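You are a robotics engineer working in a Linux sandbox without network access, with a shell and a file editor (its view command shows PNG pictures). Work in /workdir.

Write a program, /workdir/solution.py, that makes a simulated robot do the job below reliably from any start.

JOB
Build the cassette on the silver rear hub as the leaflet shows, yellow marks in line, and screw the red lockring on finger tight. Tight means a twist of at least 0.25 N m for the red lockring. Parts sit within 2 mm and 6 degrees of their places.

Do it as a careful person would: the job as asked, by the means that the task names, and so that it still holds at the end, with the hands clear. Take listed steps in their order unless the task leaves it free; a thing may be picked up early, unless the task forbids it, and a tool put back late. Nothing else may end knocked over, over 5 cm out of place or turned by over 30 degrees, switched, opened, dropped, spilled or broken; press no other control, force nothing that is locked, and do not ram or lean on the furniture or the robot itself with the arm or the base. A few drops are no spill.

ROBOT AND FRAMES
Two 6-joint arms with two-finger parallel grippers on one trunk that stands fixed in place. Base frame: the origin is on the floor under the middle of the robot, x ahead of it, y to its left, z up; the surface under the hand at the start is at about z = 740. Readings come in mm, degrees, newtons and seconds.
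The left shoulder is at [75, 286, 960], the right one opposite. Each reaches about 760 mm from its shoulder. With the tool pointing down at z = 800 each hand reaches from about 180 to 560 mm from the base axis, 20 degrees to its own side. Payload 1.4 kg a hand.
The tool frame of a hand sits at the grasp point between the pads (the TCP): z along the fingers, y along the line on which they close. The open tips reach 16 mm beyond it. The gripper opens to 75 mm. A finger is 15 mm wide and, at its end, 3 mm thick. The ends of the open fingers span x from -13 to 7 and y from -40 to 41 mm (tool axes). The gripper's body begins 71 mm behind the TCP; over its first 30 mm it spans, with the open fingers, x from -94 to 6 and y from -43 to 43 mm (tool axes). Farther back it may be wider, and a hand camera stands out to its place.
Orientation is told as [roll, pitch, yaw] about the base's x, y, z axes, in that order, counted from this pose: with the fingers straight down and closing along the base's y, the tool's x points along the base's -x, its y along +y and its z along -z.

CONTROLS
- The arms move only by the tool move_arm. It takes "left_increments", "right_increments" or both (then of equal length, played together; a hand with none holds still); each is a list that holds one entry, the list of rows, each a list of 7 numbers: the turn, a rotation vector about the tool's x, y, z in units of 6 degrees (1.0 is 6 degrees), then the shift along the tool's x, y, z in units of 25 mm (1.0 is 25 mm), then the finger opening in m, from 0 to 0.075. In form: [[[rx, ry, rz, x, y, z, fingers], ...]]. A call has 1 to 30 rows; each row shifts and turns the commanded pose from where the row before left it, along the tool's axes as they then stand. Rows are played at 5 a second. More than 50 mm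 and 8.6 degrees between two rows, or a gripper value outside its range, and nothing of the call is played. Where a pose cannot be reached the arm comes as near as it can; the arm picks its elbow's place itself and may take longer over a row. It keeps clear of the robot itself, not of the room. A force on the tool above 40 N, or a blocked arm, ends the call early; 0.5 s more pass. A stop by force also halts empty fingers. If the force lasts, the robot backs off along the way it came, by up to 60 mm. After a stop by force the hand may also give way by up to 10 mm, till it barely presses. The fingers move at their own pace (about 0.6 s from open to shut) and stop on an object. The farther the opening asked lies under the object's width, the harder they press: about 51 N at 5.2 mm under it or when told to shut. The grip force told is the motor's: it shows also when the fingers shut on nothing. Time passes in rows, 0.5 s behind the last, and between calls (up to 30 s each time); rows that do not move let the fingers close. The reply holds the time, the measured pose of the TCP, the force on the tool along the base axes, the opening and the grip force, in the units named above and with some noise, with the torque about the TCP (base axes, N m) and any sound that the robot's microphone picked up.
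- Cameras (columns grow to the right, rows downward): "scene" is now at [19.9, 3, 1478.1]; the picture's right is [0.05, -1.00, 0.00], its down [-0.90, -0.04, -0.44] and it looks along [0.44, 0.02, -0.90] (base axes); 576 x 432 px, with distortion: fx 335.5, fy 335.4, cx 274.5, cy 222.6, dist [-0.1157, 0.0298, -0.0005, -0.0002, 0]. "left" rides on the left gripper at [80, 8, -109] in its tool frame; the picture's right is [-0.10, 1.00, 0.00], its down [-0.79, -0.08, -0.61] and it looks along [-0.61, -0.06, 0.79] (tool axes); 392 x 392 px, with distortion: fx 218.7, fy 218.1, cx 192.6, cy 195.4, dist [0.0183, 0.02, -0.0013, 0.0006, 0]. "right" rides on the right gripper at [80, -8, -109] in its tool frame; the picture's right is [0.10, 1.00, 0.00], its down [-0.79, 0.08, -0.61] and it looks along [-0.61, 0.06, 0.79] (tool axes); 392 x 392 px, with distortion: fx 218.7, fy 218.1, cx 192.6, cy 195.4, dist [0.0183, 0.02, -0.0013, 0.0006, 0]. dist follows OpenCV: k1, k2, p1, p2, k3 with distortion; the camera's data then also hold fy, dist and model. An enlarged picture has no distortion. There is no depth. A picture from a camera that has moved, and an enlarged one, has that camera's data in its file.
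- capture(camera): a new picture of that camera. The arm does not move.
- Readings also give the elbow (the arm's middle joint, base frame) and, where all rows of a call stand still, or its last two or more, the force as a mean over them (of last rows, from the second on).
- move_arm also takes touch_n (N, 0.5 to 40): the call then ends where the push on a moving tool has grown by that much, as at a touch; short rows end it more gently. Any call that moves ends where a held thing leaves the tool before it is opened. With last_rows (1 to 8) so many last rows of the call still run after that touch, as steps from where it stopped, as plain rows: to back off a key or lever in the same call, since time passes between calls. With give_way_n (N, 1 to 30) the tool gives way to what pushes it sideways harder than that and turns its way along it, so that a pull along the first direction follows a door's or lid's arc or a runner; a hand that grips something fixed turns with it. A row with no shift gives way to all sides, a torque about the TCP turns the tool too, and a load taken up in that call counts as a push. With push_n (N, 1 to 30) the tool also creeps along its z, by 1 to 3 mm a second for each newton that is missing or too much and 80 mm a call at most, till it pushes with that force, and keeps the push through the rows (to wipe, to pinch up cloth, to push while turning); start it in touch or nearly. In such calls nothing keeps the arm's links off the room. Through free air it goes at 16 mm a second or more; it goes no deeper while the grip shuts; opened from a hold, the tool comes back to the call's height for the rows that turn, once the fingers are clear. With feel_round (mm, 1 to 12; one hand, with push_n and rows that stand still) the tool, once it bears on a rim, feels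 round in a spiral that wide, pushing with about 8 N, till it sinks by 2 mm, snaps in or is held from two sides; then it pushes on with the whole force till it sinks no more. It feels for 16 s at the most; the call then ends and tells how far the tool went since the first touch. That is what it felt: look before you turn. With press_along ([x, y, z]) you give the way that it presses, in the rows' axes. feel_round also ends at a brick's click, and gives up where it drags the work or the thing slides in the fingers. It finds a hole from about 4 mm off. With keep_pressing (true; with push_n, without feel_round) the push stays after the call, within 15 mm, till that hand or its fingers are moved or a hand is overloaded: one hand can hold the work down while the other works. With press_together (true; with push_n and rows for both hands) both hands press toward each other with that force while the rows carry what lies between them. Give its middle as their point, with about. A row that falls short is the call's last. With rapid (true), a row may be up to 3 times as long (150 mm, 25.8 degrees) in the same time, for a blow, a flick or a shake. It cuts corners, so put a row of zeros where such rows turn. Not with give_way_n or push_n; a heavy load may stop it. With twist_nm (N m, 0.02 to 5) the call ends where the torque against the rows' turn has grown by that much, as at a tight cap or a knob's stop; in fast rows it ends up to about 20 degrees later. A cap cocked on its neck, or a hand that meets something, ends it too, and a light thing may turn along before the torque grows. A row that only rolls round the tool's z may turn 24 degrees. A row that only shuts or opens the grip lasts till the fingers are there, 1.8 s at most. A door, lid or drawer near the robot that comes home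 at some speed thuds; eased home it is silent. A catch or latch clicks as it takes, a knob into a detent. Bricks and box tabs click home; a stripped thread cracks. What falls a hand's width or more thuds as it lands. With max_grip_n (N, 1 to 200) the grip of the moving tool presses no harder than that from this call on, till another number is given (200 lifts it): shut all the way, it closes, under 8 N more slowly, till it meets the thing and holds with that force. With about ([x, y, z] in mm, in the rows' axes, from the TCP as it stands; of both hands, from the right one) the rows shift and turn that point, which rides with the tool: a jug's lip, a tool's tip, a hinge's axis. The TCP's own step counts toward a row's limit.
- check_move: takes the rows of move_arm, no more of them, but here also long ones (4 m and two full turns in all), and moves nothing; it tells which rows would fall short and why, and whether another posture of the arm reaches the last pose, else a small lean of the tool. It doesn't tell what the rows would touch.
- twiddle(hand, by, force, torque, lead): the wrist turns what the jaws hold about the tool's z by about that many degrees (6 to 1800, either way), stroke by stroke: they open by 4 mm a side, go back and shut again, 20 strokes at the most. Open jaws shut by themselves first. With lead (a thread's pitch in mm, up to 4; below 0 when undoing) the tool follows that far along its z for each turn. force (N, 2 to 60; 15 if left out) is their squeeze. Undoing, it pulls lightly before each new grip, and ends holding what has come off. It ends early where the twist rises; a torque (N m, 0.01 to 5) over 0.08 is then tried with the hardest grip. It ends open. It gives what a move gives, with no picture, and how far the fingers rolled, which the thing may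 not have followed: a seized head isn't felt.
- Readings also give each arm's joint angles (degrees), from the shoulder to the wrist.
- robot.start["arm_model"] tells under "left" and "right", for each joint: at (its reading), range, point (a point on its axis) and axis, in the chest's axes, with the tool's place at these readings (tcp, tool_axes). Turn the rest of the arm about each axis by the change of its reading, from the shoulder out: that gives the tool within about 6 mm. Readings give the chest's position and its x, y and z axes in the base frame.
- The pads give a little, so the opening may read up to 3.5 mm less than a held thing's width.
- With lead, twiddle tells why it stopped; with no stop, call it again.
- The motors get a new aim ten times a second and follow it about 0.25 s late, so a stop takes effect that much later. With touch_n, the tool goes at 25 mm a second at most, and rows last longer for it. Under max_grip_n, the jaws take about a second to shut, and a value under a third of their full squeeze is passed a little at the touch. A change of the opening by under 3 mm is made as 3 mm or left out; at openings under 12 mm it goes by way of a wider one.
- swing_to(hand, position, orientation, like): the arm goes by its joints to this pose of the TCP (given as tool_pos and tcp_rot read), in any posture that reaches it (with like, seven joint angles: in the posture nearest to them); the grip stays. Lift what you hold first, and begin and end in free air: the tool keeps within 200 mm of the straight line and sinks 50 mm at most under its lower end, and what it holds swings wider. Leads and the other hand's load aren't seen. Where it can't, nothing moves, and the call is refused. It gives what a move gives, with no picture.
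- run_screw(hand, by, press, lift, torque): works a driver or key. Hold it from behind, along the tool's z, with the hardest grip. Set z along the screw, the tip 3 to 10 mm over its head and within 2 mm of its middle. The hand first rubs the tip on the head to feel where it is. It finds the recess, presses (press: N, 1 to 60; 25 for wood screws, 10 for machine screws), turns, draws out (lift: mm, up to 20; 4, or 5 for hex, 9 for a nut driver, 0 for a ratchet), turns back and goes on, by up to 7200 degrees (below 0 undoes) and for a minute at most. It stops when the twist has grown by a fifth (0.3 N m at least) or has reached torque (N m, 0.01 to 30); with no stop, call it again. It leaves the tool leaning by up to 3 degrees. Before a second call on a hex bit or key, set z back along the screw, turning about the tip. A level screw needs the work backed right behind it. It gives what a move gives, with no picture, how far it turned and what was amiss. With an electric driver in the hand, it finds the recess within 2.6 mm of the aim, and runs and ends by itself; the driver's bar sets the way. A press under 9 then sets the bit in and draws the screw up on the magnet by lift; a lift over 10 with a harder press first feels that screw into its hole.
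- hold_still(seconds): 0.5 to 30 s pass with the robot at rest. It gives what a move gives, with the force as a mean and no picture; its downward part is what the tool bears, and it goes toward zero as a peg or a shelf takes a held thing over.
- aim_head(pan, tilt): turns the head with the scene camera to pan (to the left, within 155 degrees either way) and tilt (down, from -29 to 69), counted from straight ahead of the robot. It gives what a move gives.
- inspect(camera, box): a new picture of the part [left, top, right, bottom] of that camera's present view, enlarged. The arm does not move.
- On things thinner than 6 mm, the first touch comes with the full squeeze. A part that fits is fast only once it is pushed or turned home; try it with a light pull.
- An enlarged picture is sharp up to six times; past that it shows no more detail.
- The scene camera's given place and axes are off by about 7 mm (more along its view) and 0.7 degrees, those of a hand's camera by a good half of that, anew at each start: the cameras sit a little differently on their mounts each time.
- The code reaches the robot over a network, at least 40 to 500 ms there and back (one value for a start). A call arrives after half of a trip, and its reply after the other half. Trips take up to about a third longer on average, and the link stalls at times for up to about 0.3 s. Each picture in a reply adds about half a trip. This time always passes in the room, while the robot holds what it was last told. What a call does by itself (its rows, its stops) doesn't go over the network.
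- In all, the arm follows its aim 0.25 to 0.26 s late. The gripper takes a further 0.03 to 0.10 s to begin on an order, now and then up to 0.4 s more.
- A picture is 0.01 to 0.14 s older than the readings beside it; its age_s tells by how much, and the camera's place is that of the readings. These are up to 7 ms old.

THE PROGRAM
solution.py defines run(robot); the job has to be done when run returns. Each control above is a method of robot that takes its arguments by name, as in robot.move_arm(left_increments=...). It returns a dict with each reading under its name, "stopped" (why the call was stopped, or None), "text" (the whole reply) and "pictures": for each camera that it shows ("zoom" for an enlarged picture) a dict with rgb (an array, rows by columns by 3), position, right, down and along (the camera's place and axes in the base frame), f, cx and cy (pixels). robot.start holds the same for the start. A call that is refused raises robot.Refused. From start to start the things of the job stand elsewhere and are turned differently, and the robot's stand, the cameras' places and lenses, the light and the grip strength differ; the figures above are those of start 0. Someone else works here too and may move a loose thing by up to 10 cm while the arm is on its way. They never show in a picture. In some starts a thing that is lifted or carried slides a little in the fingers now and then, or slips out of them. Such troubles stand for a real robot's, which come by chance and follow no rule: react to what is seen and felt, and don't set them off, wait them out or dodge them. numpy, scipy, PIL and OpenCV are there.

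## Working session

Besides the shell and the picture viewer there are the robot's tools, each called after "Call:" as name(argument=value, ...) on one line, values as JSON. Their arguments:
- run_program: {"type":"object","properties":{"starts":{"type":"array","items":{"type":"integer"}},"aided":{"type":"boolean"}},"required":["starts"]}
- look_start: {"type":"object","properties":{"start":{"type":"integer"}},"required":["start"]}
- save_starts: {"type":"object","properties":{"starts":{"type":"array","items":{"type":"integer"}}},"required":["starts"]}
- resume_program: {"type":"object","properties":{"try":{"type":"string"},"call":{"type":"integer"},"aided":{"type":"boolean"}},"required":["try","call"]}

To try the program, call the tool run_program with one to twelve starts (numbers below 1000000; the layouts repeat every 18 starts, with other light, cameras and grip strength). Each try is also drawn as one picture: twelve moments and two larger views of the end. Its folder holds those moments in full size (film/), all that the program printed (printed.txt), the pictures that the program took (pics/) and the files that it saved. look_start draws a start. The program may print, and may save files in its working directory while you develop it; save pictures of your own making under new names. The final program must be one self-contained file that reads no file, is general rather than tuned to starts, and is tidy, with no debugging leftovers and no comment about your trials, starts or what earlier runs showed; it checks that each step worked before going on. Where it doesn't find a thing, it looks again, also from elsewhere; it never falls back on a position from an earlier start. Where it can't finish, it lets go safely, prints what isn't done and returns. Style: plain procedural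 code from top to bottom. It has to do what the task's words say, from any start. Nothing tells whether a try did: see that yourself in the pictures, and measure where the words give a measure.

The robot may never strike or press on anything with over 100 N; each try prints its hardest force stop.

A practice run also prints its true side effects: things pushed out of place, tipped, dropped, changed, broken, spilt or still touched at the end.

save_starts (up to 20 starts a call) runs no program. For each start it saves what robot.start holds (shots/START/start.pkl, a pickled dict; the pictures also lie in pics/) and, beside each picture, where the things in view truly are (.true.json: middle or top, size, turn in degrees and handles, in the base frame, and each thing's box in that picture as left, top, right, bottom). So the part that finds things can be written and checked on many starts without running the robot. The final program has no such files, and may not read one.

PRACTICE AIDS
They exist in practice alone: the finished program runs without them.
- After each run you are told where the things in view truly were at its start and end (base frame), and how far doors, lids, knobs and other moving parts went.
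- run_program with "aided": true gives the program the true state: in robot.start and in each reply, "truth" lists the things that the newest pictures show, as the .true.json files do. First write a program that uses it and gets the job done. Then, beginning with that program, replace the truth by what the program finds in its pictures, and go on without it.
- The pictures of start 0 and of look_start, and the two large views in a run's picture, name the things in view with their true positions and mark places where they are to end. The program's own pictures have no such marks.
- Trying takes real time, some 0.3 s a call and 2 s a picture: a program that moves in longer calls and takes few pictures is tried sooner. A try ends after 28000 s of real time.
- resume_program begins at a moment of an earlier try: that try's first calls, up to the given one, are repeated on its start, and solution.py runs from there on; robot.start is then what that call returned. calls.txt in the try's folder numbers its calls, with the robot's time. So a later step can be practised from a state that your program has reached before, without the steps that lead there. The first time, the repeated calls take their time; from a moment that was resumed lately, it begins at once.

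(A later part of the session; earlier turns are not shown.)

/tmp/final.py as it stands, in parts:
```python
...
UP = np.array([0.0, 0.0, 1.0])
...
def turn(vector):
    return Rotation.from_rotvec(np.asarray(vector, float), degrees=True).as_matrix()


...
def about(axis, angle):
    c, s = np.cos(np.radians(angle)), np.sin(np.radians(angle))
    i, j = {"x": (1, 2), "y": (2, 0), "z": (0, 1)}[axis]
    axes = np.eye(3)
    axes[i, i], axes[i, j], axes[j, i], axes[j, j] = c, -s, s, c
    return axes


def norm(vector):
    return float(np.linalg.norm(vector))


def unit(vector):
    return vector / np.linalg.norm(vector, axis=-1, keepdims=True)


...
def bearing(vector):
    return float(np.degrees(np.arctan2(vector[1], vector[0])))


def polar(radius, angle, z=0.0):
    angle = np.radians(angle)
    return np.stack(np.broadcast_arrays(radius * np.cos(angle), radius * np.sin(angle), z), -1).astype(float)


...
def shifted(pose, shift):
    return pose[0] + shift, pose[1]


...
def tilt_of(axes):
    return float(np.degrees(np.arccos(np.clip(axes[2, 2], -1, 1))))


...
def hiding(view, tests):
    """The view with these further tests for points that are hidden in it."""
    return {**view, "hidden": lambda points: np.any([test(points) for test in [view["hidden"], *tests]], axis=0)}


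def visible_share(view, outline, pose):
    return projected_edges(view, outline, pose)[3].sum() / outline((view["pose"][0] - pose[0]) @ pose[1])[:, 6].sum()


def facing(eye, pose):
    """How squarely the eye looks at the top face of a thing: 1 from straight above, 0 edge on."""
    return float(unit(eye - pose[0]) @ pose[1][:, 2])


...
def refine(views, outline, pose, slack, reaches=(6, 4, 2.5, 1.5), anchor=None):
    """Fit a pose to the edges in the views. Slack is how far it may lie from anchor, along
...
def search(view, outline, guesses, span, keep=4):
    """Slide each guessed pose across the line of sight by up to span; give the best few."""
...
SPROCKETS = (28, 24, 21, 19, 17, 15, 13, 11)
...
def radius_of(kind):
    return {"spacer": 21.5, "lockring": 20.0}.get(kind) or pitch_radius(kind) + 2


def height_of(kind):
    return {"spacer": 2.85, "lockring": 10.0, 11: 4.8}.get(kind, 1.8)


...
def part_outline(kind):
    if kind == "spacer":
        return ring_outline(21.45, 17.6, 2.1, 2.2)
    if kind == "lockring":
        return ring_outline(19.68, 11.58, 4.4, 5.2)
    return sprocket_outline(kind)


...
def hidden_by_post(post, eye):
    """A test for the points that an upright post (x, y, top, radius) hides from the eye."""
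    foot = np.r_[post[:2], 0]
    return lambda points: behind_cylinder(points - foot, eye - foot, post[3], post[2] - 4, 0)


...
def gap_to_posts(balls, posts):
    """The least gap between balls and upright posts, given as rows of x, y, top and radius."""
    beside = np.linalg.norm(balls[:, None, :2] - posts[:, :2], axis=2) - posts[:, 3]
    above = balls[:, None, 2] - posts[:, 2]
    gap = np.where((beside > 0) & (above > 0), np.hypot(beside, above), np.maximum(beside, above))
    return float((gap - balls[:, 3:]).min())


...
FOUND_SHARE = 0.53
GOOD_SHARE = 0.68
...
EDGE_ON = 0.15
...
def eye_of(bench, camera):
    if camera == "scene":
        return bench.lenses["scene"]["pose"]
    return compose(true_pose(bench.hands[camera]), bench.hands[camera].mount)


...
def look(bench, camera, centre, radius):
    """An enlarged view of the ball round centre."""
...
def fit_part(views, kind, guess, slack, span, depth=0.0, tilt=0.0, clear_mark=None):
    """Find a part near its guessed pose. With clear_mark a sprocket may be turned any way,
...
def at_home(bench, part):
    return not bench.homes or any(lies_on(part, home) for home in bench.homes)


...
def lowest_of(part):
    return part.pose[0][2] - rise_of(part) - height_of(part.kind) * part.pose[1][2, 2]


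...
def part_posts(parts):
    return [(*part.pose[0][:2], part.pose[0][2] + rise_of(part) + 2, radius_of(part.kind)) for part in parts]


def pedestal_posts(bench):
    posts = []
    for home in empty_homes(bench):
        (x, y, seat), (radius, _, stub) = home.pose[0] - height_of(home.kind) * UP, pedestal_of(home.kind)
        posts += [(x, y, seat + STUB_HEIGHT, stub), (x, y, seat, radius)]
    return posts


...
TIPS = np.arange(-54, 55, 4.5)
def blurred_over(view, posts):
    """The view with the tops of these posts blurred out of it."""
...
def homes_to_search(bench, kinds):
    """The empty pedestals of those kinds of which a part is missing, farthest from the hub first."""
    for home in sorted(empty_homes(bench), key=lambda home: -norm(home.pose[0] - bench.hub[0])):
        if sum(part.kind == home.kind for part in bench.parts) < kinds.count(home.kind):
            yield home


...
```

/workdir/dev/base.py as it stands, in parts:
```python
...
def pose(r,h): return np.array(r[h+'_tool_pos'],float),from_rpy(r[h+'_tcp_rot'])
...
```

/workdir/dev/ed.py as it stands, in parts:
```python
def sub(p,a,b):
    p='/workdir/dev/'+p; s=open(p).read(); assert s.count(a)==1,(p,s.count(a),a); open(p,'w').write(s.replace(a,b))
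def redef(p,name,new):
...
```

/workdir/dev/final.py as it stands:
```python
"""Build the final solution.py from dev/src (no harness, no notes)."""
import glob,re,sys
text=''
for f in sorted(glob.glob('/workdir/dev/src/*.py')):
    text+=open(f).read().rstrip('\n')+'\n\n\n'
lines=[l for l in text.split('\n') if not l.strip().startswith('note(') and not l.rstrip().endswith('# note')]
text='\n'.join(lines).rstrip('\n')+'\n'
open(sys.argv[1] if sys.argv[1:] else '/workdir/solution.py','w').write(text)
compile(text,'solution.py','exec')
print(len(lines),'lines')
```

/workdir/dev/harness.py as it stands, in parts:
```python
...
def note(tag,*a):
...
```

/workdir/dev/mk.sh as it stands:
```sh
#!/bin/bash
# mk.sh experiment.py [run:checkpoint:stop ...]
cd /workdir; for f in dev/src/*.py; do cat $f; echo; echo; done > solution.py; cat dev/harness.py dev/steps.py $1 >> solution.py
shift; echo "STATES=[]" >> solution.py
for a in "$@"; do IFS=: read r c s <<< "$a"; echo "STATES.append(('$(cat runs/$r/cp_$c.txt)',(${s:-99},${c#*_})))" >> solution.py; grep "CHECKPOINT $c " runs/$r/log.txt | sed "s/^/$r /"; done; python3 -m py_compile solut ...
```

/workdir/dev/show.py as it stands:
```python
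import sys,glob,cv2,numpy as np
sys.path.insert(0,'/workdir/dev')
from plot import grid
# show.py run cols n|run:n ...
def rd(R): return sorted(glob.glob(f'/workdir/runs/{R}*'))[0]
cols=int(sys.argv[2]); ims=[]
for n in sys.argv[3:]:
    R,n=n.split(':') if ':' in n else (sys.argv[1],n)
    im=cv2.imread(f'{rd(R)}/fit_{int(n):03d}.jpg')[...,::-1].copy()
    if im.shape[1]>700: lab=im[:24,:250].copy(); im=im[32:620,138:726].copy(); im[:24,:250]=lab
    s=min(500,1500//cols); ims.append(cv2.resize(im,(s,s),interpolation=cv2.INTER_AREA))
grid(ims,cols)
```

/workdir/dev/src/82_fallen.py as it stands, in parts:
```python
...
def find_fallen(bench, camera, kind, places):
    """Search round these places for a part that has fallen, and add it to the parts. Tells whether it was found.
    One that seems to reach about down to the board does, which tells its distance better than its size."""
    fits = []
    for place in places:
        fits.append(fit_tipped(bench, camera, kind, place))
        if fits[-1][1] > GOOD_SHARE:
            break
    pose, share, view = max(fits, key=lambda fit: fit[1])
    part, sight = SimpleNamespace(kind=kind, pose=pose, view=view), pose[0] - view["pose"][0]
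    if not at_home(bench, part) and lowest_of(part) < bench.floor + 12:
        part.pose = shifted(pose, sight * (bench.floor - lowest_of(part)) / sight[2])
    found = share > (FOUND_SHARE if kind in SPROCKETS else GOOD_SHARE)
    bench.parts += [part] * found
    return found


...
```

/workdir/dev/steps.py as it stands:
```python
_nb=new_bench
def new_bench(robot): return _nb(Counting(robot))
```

```bash
cd /workdir; cat > /tmp/e.py <<'EOF'
import sys; sys.path.insert(0,'/workdir/dev')
from ed import *
sub('src/82_fallen.py',"""    found = share > (FOUND_SHARE if kind in SPROCKETS else GOOD_SHARE)
    bench.parts += [part] * found
    return found
""","""    if share > (FOUND_SHARE if kind in SPROCKETS else GOOD_SHARE):
        bench.parts.append(part)
""")
sub('src/82_fallen.py',"and add it to the parts. Tells whether it was found.","and add it to the parts if it is found.")
EOF
python3 /tmp/e.py; for r in runs/053_*; do echo $r; grep -E "DROP|TRUTH|tipped" $r/log.txt | sed 's/  */ /g' | cut -c1-150; done; dev/mk.sh dev/e_drop2.py
```

```text
runs/053_start103
[55 101s] DROPS {3, 9, 2, 10}
[132 268s] DROP 24 1 0.00
[133 268s] TRUTH twenty-four-tooth sprocket [452.0, 273.0, 770.0] -107.00 23
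[174 293s] tipped #59 0.78 0.78 [451.1 275.1 750.2] 23.15
runs/053_start90
[58 97s] DROPS {8, 11, 3, 12}
[164 324s] DROP spacer 3 0.00
[165 324s] TRUTH black spacer ring [288.0, -119.0, 765.0] -80.00 45
[165 324s] TRUTH cassette job board [375.0, -5.0, 756.0] -90.00 0
[200 351s] tipped #77 0.95 0.95 [ 281. -123.3 757.1] 45.59
runs/053_start91
[66 109s] DROPS {9, 10, 12, 14}
[431 806s] DROP spacer 1 0.00
[432 806s] TRUTH black spacer ring [365.0, -292.0, 750.0] -60.00 180
[432 806s] TRUTH cassette job board [425.0, -5.0, 756.0] -90.00 0
[461 828s] tipped #254 0.45 0.45 [ 408.2 -295.9 772.7] 10.99
[463 828s] tipped #255 0.53 0.00 [ 412.8 -217.6 765.3] 8.50
[465 828s] tipped #256 0.62 0.00 [ 414.1 -145.6 758.3] 9.02
[467 828s] tipped #257 0.43 0.00 [492.3 -34.6 787.6] 44.38
runs/053_start92
[55 80s] DROPS {9, 4, 14, 7}
[211 375s] DROP 21 2 0.00
[212 375s] TRUTH twenty-one-tooth sprocket [296.0, 270.0, 769.0] -60.00 26
[249 397s] tipped #107 0.91 0.91 [290. 267.1 776.1] 24.96
runs/053_start93
[58 86s] DROPS {0, 10, 4, 5}
[62 92s] DROP 28 1 0.00
[280 466s] DROP 21 4 0.00
[281 466s] TRUTH twenty-one-tooth sprocket [338.0, 417.0, 768.0] -79.00 25
[322 492s] tipped #132 0.95 0.95 [351.2 408.6 760.7] 24.40
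runs/053_start94
[57 115s] DROPS {3, 11, 4, 13}
[164 371s] DROP spacer 2 0.00
[165 371s] TRUTH black spacer ring [282.0, -73.0, 767.0] -70.00 55
[165 371s] TRUTH cassette job board [375.0, 45.0, 756.0] -90.00 0
[201 398s] tipped #76 0.87 0.87 [291.2 -82.5 758.2] 54.52
runs/053_start95
[60 103s] DROPS {9, 10, 12, 5}
[282 586s] DROP spacer 2 0.00
[283 586s] TRUTH black spacer ring [368.0, -161.0, 763.0] 68.00 145
[283 586s] TRUTH cassette job board [375.0, -5.0, 756.0] -90.00 0
[318 612s] tipped #148 0.93 0.93 [ 363.4 -171.6 756.9] 34.46
runs/053_start97
[56 88s] DROPS {8, 12, 13, 7}
[325 634s] DROP spacer 1 0.00
[326 634s] TRUTH black spacer ring [321.0, -254.0, 773.0] -95.00 12
[326 634s] TRUTH cassette job board [425.0, -55.0, 756.0] -90.00 0
[357 659s] tipped #179 0.77 0.77 [ 328.4 -260. 755.6] 45.00
runs/053_start98
[65 99s] DROPS {0, 1, 12, 7}
[69 106s] DROP 28 1 0.00
[70 106s] TRUTH twenty-eight-tooth sprocket [550.0, 365.0, 771.0] -72.00 12
[114 131s] tipped #19 0.89 0.89 [550.8 372.3 780.7] 12.14
runs/053_start99
[60 85s] DROPS {8, 5, 6, 14}
[241 440s] DROP spacer 1 0.00
[242 440s] TRUTH black spacer ring [414.0, -215.0, 750.0] -69.00 180
[242 440s] TRUTH cassette job board [475.0, -5.0, 756.0] -90.00 0
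[275 464s] tipped #123 0.89 0.89 [ 403.7 -221.9 756.6] 0.46
```

```bash
cd /workdir; tail -22 runs/053_start97/log.txt | sed 's/  */ /g' | cut -c1-150;  tail -22 runs/053_start91/log.txt | sed 's/  */ /g' | cut -c1-150; python3 dev/show.py 053_start97 3 179 053_start91:254 053_start90:77 053_start94:76 053_start95:148 053_start99:123
```

```text
[325 634s] DROP spacer 1 0.00
[325 634s] TROUBLE forced drop
[326 634s] TRUTH black spacer ring [321.0, -254.0, 773.0] -95.00 12
[326 634s] TRUTH cassette job board [425.0, -55.0, 756.0] -90.00 0
[326 634s] CHECKPOINT 7_1 326
[326 634s] tier 0
[328 645s] settled [-0. -0.1 -1.9 -0.5 -0.3 -0. ]
[330 650s] tier 0
[332 658s] settled [-0.3 0.5 -0.1 0.1 -0.1 0.1]
[344 659s] mark 0.00 0.00
[344 659s] found 17 [ 516.5 -194.9 762.7] -165.30 0.84
[345 659s] mark 0.00 0.00
[345 659s] found 15 [339.2 43. 761.7] 162.69 0.85
[346 659s] mark 0.00 0.00
[346 659s] found 13 [ 523.6 -389.5 764.6] -170.28 0.88
[347 659s] mark 0.00 0.00
[347 659s] found 11 [ 524.7 -298.9 763.9] 168.73 0.92
[348 659s] found lockring [ 380.3 -407.7 763.3] -179.10 0.98
[355 659s] found spacer [ 414.1 -331.8 765.5] -179.20 0.88
[355 659s] found spacer [ 329.1 -332.8 766. ] -178.72 0.87
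[355 659s] found spacer [ 324.6 -256.7 765.4] -179.16 0.47
[357 659s] tipped #179 0.77 0.77 [ 328.4 -260. 755.6] 45.00
[431 806s] DROP spacer 1 0.00
[431 806s] TROUBLE forced drop
[432 806s] TRUTH black spacer ring [365.0, -292.0, 750.0] -60.00 180
[432 806s] TRUTH cassette job board [425.0, -5.0, 756.0] -90.00 0
[432 806s] CHECKPOINT 9_1 432
[432 806s] tier 0
[434 815s] settled [ 1.3 1.2 -0.6 -0.5 -0.2 -0.1]
[436 819s] tier 0
[438 827s] settled [-0.8 0.3 -1.4 0.3 0.2 -0.1]
[450 828s] mark 0.00 0.00
[450 828s] found 15 [336.6 85.1 777.2] 161.77 0.88
[451 828s] mark 0.00 0.00
[451 828s] found 13 [ 514.4 -351.1 778.8] -171.17 0.86
[452 828s] mark 0.00 0.00
[452 828s] found 11 [ 516.8 -260. 779. ] 167.85 0.88
[453 828s] found lockring [ 370. -366.5 778.4] 179.94 0.97
[459 828s] found spacer [ 320.5 -291.2 780.1] 179.95 0.77
[459 828s] found spacer [ 322.3 -217.8 778.3] 179.93 0.35
[461 828s] tipped #254 0.45 0.45 [ 408.2 -295.9 772.7] 10.99
[463 828s] tipped #255 0.53 0.00 [ 412.8 -217.6 765.3] 8.50
[465 828s] tipped #256 0.62 0.00 [ 414.1 -145.6 758.3] 9.02
[467 828s] tipped #257 0.43 0.00 [492.3 -34.6 787.6] 44.38
```

View /workdir/pics/a.png

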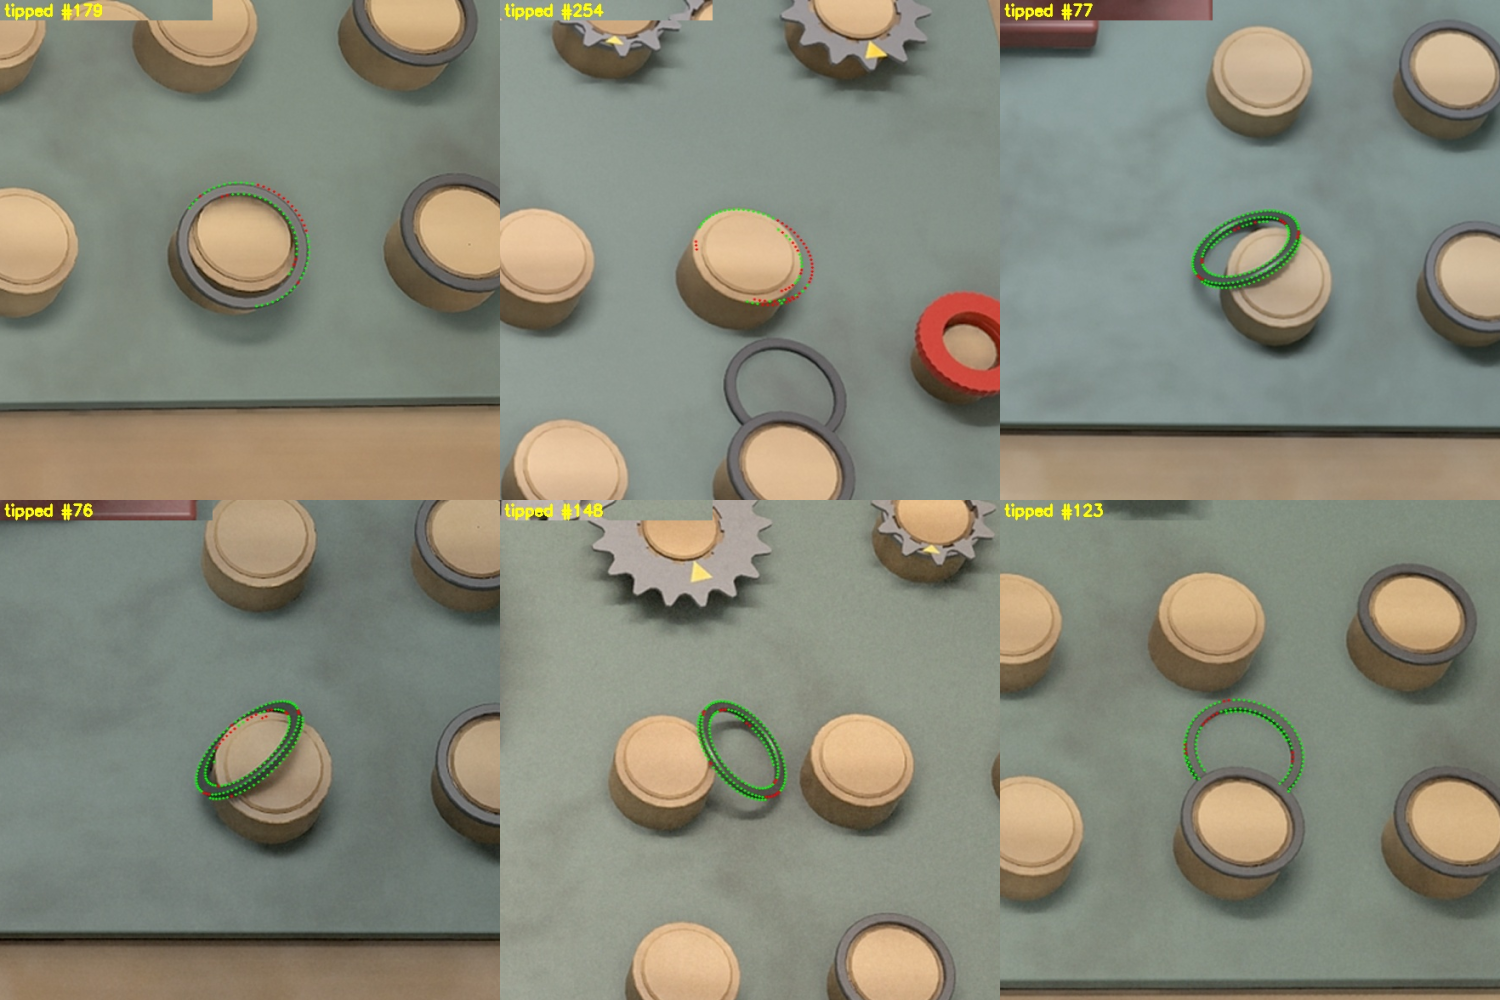

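```bash
cd /workdir; cat > /tmp/e.py <<'EOF'
import sys; sys.path.insert(0,'/workdir/dev')
from ed import *
redef('src/82_fallen.py','fit_tipped','''
def at_rest(bench, kind, pose, view):
    """The fallen part seen at this pose. One that is steep or low reaches down to the board,
    which tells its distance better than its size does."""
    part, sight = SimpleNamespace(kind=kind, pose=pose, view=view), pose[0] - view["pose"][0]
    if not at_home(bench, part) and (lowest_of(part) < bench.floor + 12 or tilt_of(pose[1]) > 35):
        part.pose = shifted(pose, sight * (bench.floor - lowest_of(part)) / sight[2])
    return part


def is_possible(bench, part):
    """Whether a fit of a fallen part proves anything: not if it is nearly edge on, mostly hidden or runs through a pedestal."""
    rim = polar(radius_of(part.kind) - 2, np.arange(0, 360, 15), -1) @ part.pose[1].T + part.pose[0]
    buried = not at_home(bench, part) and gap_to_posts(np.pad(rim, ((0, 0), (0, 1))), np.array(pedestal_posts(bench))) < -5
    shown = visible_share(part.view, part_outline(part.kind), part.pose)
    return facing(part.view["pose"][0], part.pose) > 2 * EDGE_ON and shown > 0.5 and not buried


def fit_tipped(bench, camera, kind, place):
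    """Find a part that may be tipped any way, up to 50 mm from place. Gives the part and the share that was matched."""
    outline, eye, pedestals = part_outline(kind), eye_of(bench, camera)[0], pedestal_posts(bench)
    covers = [hidden_by_post(post, eye) for post in part_posts(bench.parts) + pedestals if norm((post[:3] - place)[:2]) < 200]

    def judged(view, pose, share):
        part = at_rest(bench, kind, pose, view)
        return part, share if is_possible(bench, part) else 0.0

    spins = [about("z", spin) for spin in (np.arange(0, 360 / kind, 3.5) if kind in SPROCKETS else [0])]
    tipped = [(place, turn([a, b, 0]) @ spin) for a, b, spin in product(TIPS, TIPS, spins) if np.hypot(a, b) < 56]
    flat = [(np.r_[place[:2], bench.floor + height_of(kind)], spin) for spin in spins]
    view = blurred_over(look(bench, camera, place, radius_of(kind) + 55), part_posts(bench.parts))
    starts = search(view, outline, [pose for pose in tipped if facing(eye, pose) > 2 * EDGE_ON], 50, 16)
    starts += search(blurred_over(view, pedestals), outline, flat, 50, 2) + flat[:1]
    view = hiding(view, covers)
    fits = [judged(view, *refine([view], outline, start, [10] * 6, (6, 4, 4, 2.5, 1.5))) for start in starts]
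    guess = max(fits, key=lambda fit: fit[1])[0].pose
    view = hiding(look(bench, camera, guess[0], radius_of(kind) + 15), covers)
    part, share = judged(view, *fit_part([view], kind, guess, [10] * 6, 6, 12, 6, -np.inf))
    note("tipped", view, [(outline, part.pose)], share, part.pose[0], tilt_of(part.pose[1]))
    return part, share
''')
redef('src/82_fallen.py','find_fallen','''
def find_fallen(bench, camera, kind, places):
    """Search round these places for a part that has fallen, and add it to the parts if it is found."""
    fits = []
    for place in places:
        fits.append(fit_tipped(bench, camera, kind, place))
        if fits[-1][1] > GOOD_SHARE:
            break
    part, share = max(fits, key=lambda fit: fit[1])
    if share > (FOUND_SHARE if kind in SPROCKETS else GOOD_SHARE):
        bench.parts.append(part)
''')
redef('src/82_fallen.py','search_from_head','''
def search_from_head(bench, kinds, strays):
    """Look for the missing parts where something was seen astray, along the way from their pedestals to the hub, and round them."""
    for home in homes_to_search(bench, kinds):
        start, route = home.pose[0] - 7 * UP, (bench.hub[0] - home.pose[0]) * [1, 1, 0]
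        places = [part.pose[0] for part in strays if part.kind == home.kind]
        places += [start + along * unit(route) for along in np.arange(10, norm(route), 70)]
        places += list(start + polar(70, bearing(route) + np.array([60, -60, 120, -120, 180])))
        find_fallen(bench, "scene", home.kind, places)
''')
EOF
python3 /tmp/e.py; python3 dev/final.py /tmp/final.py; python3 dev/lint.py /tmp/final.py; dev/mk.sh dev/res.py 053_start97:7_1:8 053_start91:9_1:10 053_start103:2_1:3 053_start94:3_1:4 053_start98:0_1:1
```

```text
2243 lines
unused local finger_outline {'eye'}
unused local pick {None}
unused local take_fallen {None}
unused local retrieve {None}
unused ['run']
053_start97 [326 634s] CHECKPOINT 7_1 326
053_start91 [432 806s] CHECKPOINT 9_1 432
053_start103 [133 268s] CHECKPOINT 2_1 133
053_start94 [165 371s] CHECKPOINT 3_1 165
053_start98 [70 106s] CHECKPOINT 0_1 70
```

Call:
resume_program(try="053_start103", call=133, aided=true)

```text
start 103: the program ran to its end; ended at 523 s after 147 calls; force stops 0; side effects: none; picture: runs/054_start103/film.png
truly, at the start (base frame, mm): twenty-eight-tooth sprocket middle [450.0, 420.0, 770.0], turned -78.0 degrees; black spacer ring middle [275.0, -30.0, 772.0], turned -90.0 degrees; twenty-four-tooth sprocket middle [455.0, 265.0, 770.0], turned -105.0 degrees; black spacer ring middle [275.0, -105.0, 772.0], turned -90.0 degrees; twenty-one-tooth sprocket middle [290.0, 430.0, 770.0], turned -70.0 degrees; black spacer ring middle [275.0, -180.0, 772.0], turned -90.0 degrees; nineteen-tooth sprocket middle [305.0, 305.0, 770.0], turned -98.0 degrees; black spacer ring middle [360.0, -30.0, 772.0], turned -90.0 degrees; seventeen-tooth sprocket middle [465.0, -45.0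, 770.0], turned -76.0 degrees; black spacer ring middle [360.0, -105.0, 772.0], turned -90.0 degrees; fifteen-tooth sprocket middle [290.0, 195.0, 770.0], turned -108.0 degrees; black spacer ring middle [360.0, -180.0, 772.0], turned -90.0 degrees; thirteen-tooth sprocket middle [470.0, -240.0, 770.0], turned -81.0 degrees; eleven-tooth sprocket middle [470.0, -148.0, 771.0], turned -102.0 degrees; red lockring middle [325.0, -255.0, 766.0], turned -90.0 degrees; silver rear hub middle [435.0, 95.0, 819.0], turned -90.0 degrees
truly, at the end (base frame, mm): twenty-eight-tooth sprocket middle [435.0, 95.0, 848.0], turned -90.0 degrees; black spacer ring middle [275.0, -30.0, 772.0], turned -90.0 degrees; twenty-four-tooth sprocket middle [435.0, 95.0, 853.0], turned -90.0 degrees; black spacer ring middle [275.0, -105.0, 772.0], turned -90.0 degrees; twenty-one-tooth sprocket middle [290.0, 430.0, 770.0], turned -70.0 degrees; black spacer ring middle [275.0, -180.0, 772.0], turned -90.0 degrees; nineteen-tooth sprocket middle [305.0, 305.0, 770.0], turned -98.0 degrees; black spacer ring middle [435.0, 95.0, 850.0], turned -90.0 degrees; seventeen-tooth sprocket middle [465.0, -45.0, 770.0], turned -76.0 degrees; black spacer ring middle [360.0, -105.0, 772.0], turned -90.0 degrees; fifteen-tooth sprocket middle [290.0, 195.0, 770.0], turned -108.0 degrees; black spacer ring middle [360.0, -180.0, 772.0], turned -90.0 degrees; thirteen-tooth sprocket middle [470.0, -240.0, 770.0], turned -81.0 degrees; eleven-tooth sprocket middle [470.0, -148.0, 771.0], turned -102.0 degrees; red lockring middle [325.0, -255.0, 766.0], turned -90.0 degrees
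enough
```

Call:
resume_program(try="053_start94", call=165, aided=true)

```text
start 94: the program ran to its end; ended at 644 s after 143 calls; force stops 0; side effects: none; picture: runs/055_start94/film.png
truly, at the start (base frame, mm): twenty-eight-tooth sprocket middle [450.0, 370.0, 770.0], turned -78.0 degrees; black spacer ring middle [275.0, -80.0, 772.0], turned -90.0 degrees; twenty-four-tooth sprocket middle [455.0, 215.0, 770.0], turned -105.0 degrees; black spacer ring middle [275.0, -155.0, 772.0], turned -90.0 degrees; twenty-one-tooth sprocket middle [290.0, 380.0, 770.0], turned -70.0 degrees; black spacer ring middle [275.0, -230.0, 772.0], turned -90.0 degrees; nineteen-tooth sprocket middle [305.0, 255.0, 770.0], turned -98.0 degrees; black spacer ring middle [360.0, -80.0, 772.0], turned -90.0 degrees; seventeen-tooth sprocket middle [465.0, -95.0, 770.0], turned -76.0 degrees; black spacer ring middle [360.0, -155.0, 772.0], turned -90.0 degrees; fifteen-tooth sprocket middle [290.0, 145.0, 770.0], turned -108.0 degrees; black spacer ring middle [360.0, -230.0, 772.0], turned -90.0 degrees; thirteen-tooth sprocket middle [470.0, -290.0, 770.0], turned -81.0 degrees; eleven-tooth sprocket middle [470.0, -198.0, 771.0], turned -102.0 degrees; red lockring middle [325.0, -305.0, 766.0], turned -90.0 degrees; silver rear hub middle [435.0, 45.0, 819.0], turned -90.0 degrees
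truly, at the end (base frame, mm): twenty-eight-tooth sprocket middle [435.0, 45.0, 848.0], turned -90.0 degrees; black spacer ring middle [435.0, 45.0, 855.0], turned -80.0 degrees; twenty-four-tooth sprocket middle [435.0, 45.0, 853.0], turned -90.0 degrees; black spacer ring middle [275.0, -155.0, 772.0], turned -90.0 degrees; twenty-one-tooth sprocket middle [290.0, 380.0, 770.0], turned -70.0 degrees; black spacer ring middle [275.0, -230.0, 772.0], turned -90.0 degrees; nineteen-tooth sprocket middle [305.0, 255.0, 770.0], turned -98.0 degrees; black spacer ring middle [435.0, 45.0, 850.0], turned -92.0 degrees; seventeen-tooth sprocket middle [465.0, -95.0, 770.0], turned -76.0 degrees; black spacer ring middle [360.0, -155.0, 772.0], turned -90.0 degrees; fifteen-tooth sprocket middle [290.0, 145.0, 770.0], turned -108.0 degrees; black spacer ring middle [360.0, -230.0, 772.0], turned -90.0 degrees; thirteen-tooth sprocket middle [470.0, -290.0, 770.0], turned -81.0 degrees; eleven-tooth sprocket middle [470.0, -198.0, 771.0], turned -102.0 degrees; red lockring middle [325.0, -305.0, 766.0], turned -90.0 degrees
enough
```

```bash
cd /workdir; dev/mk.sh dev/e_drop2.py
```

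```text
(no output)
```

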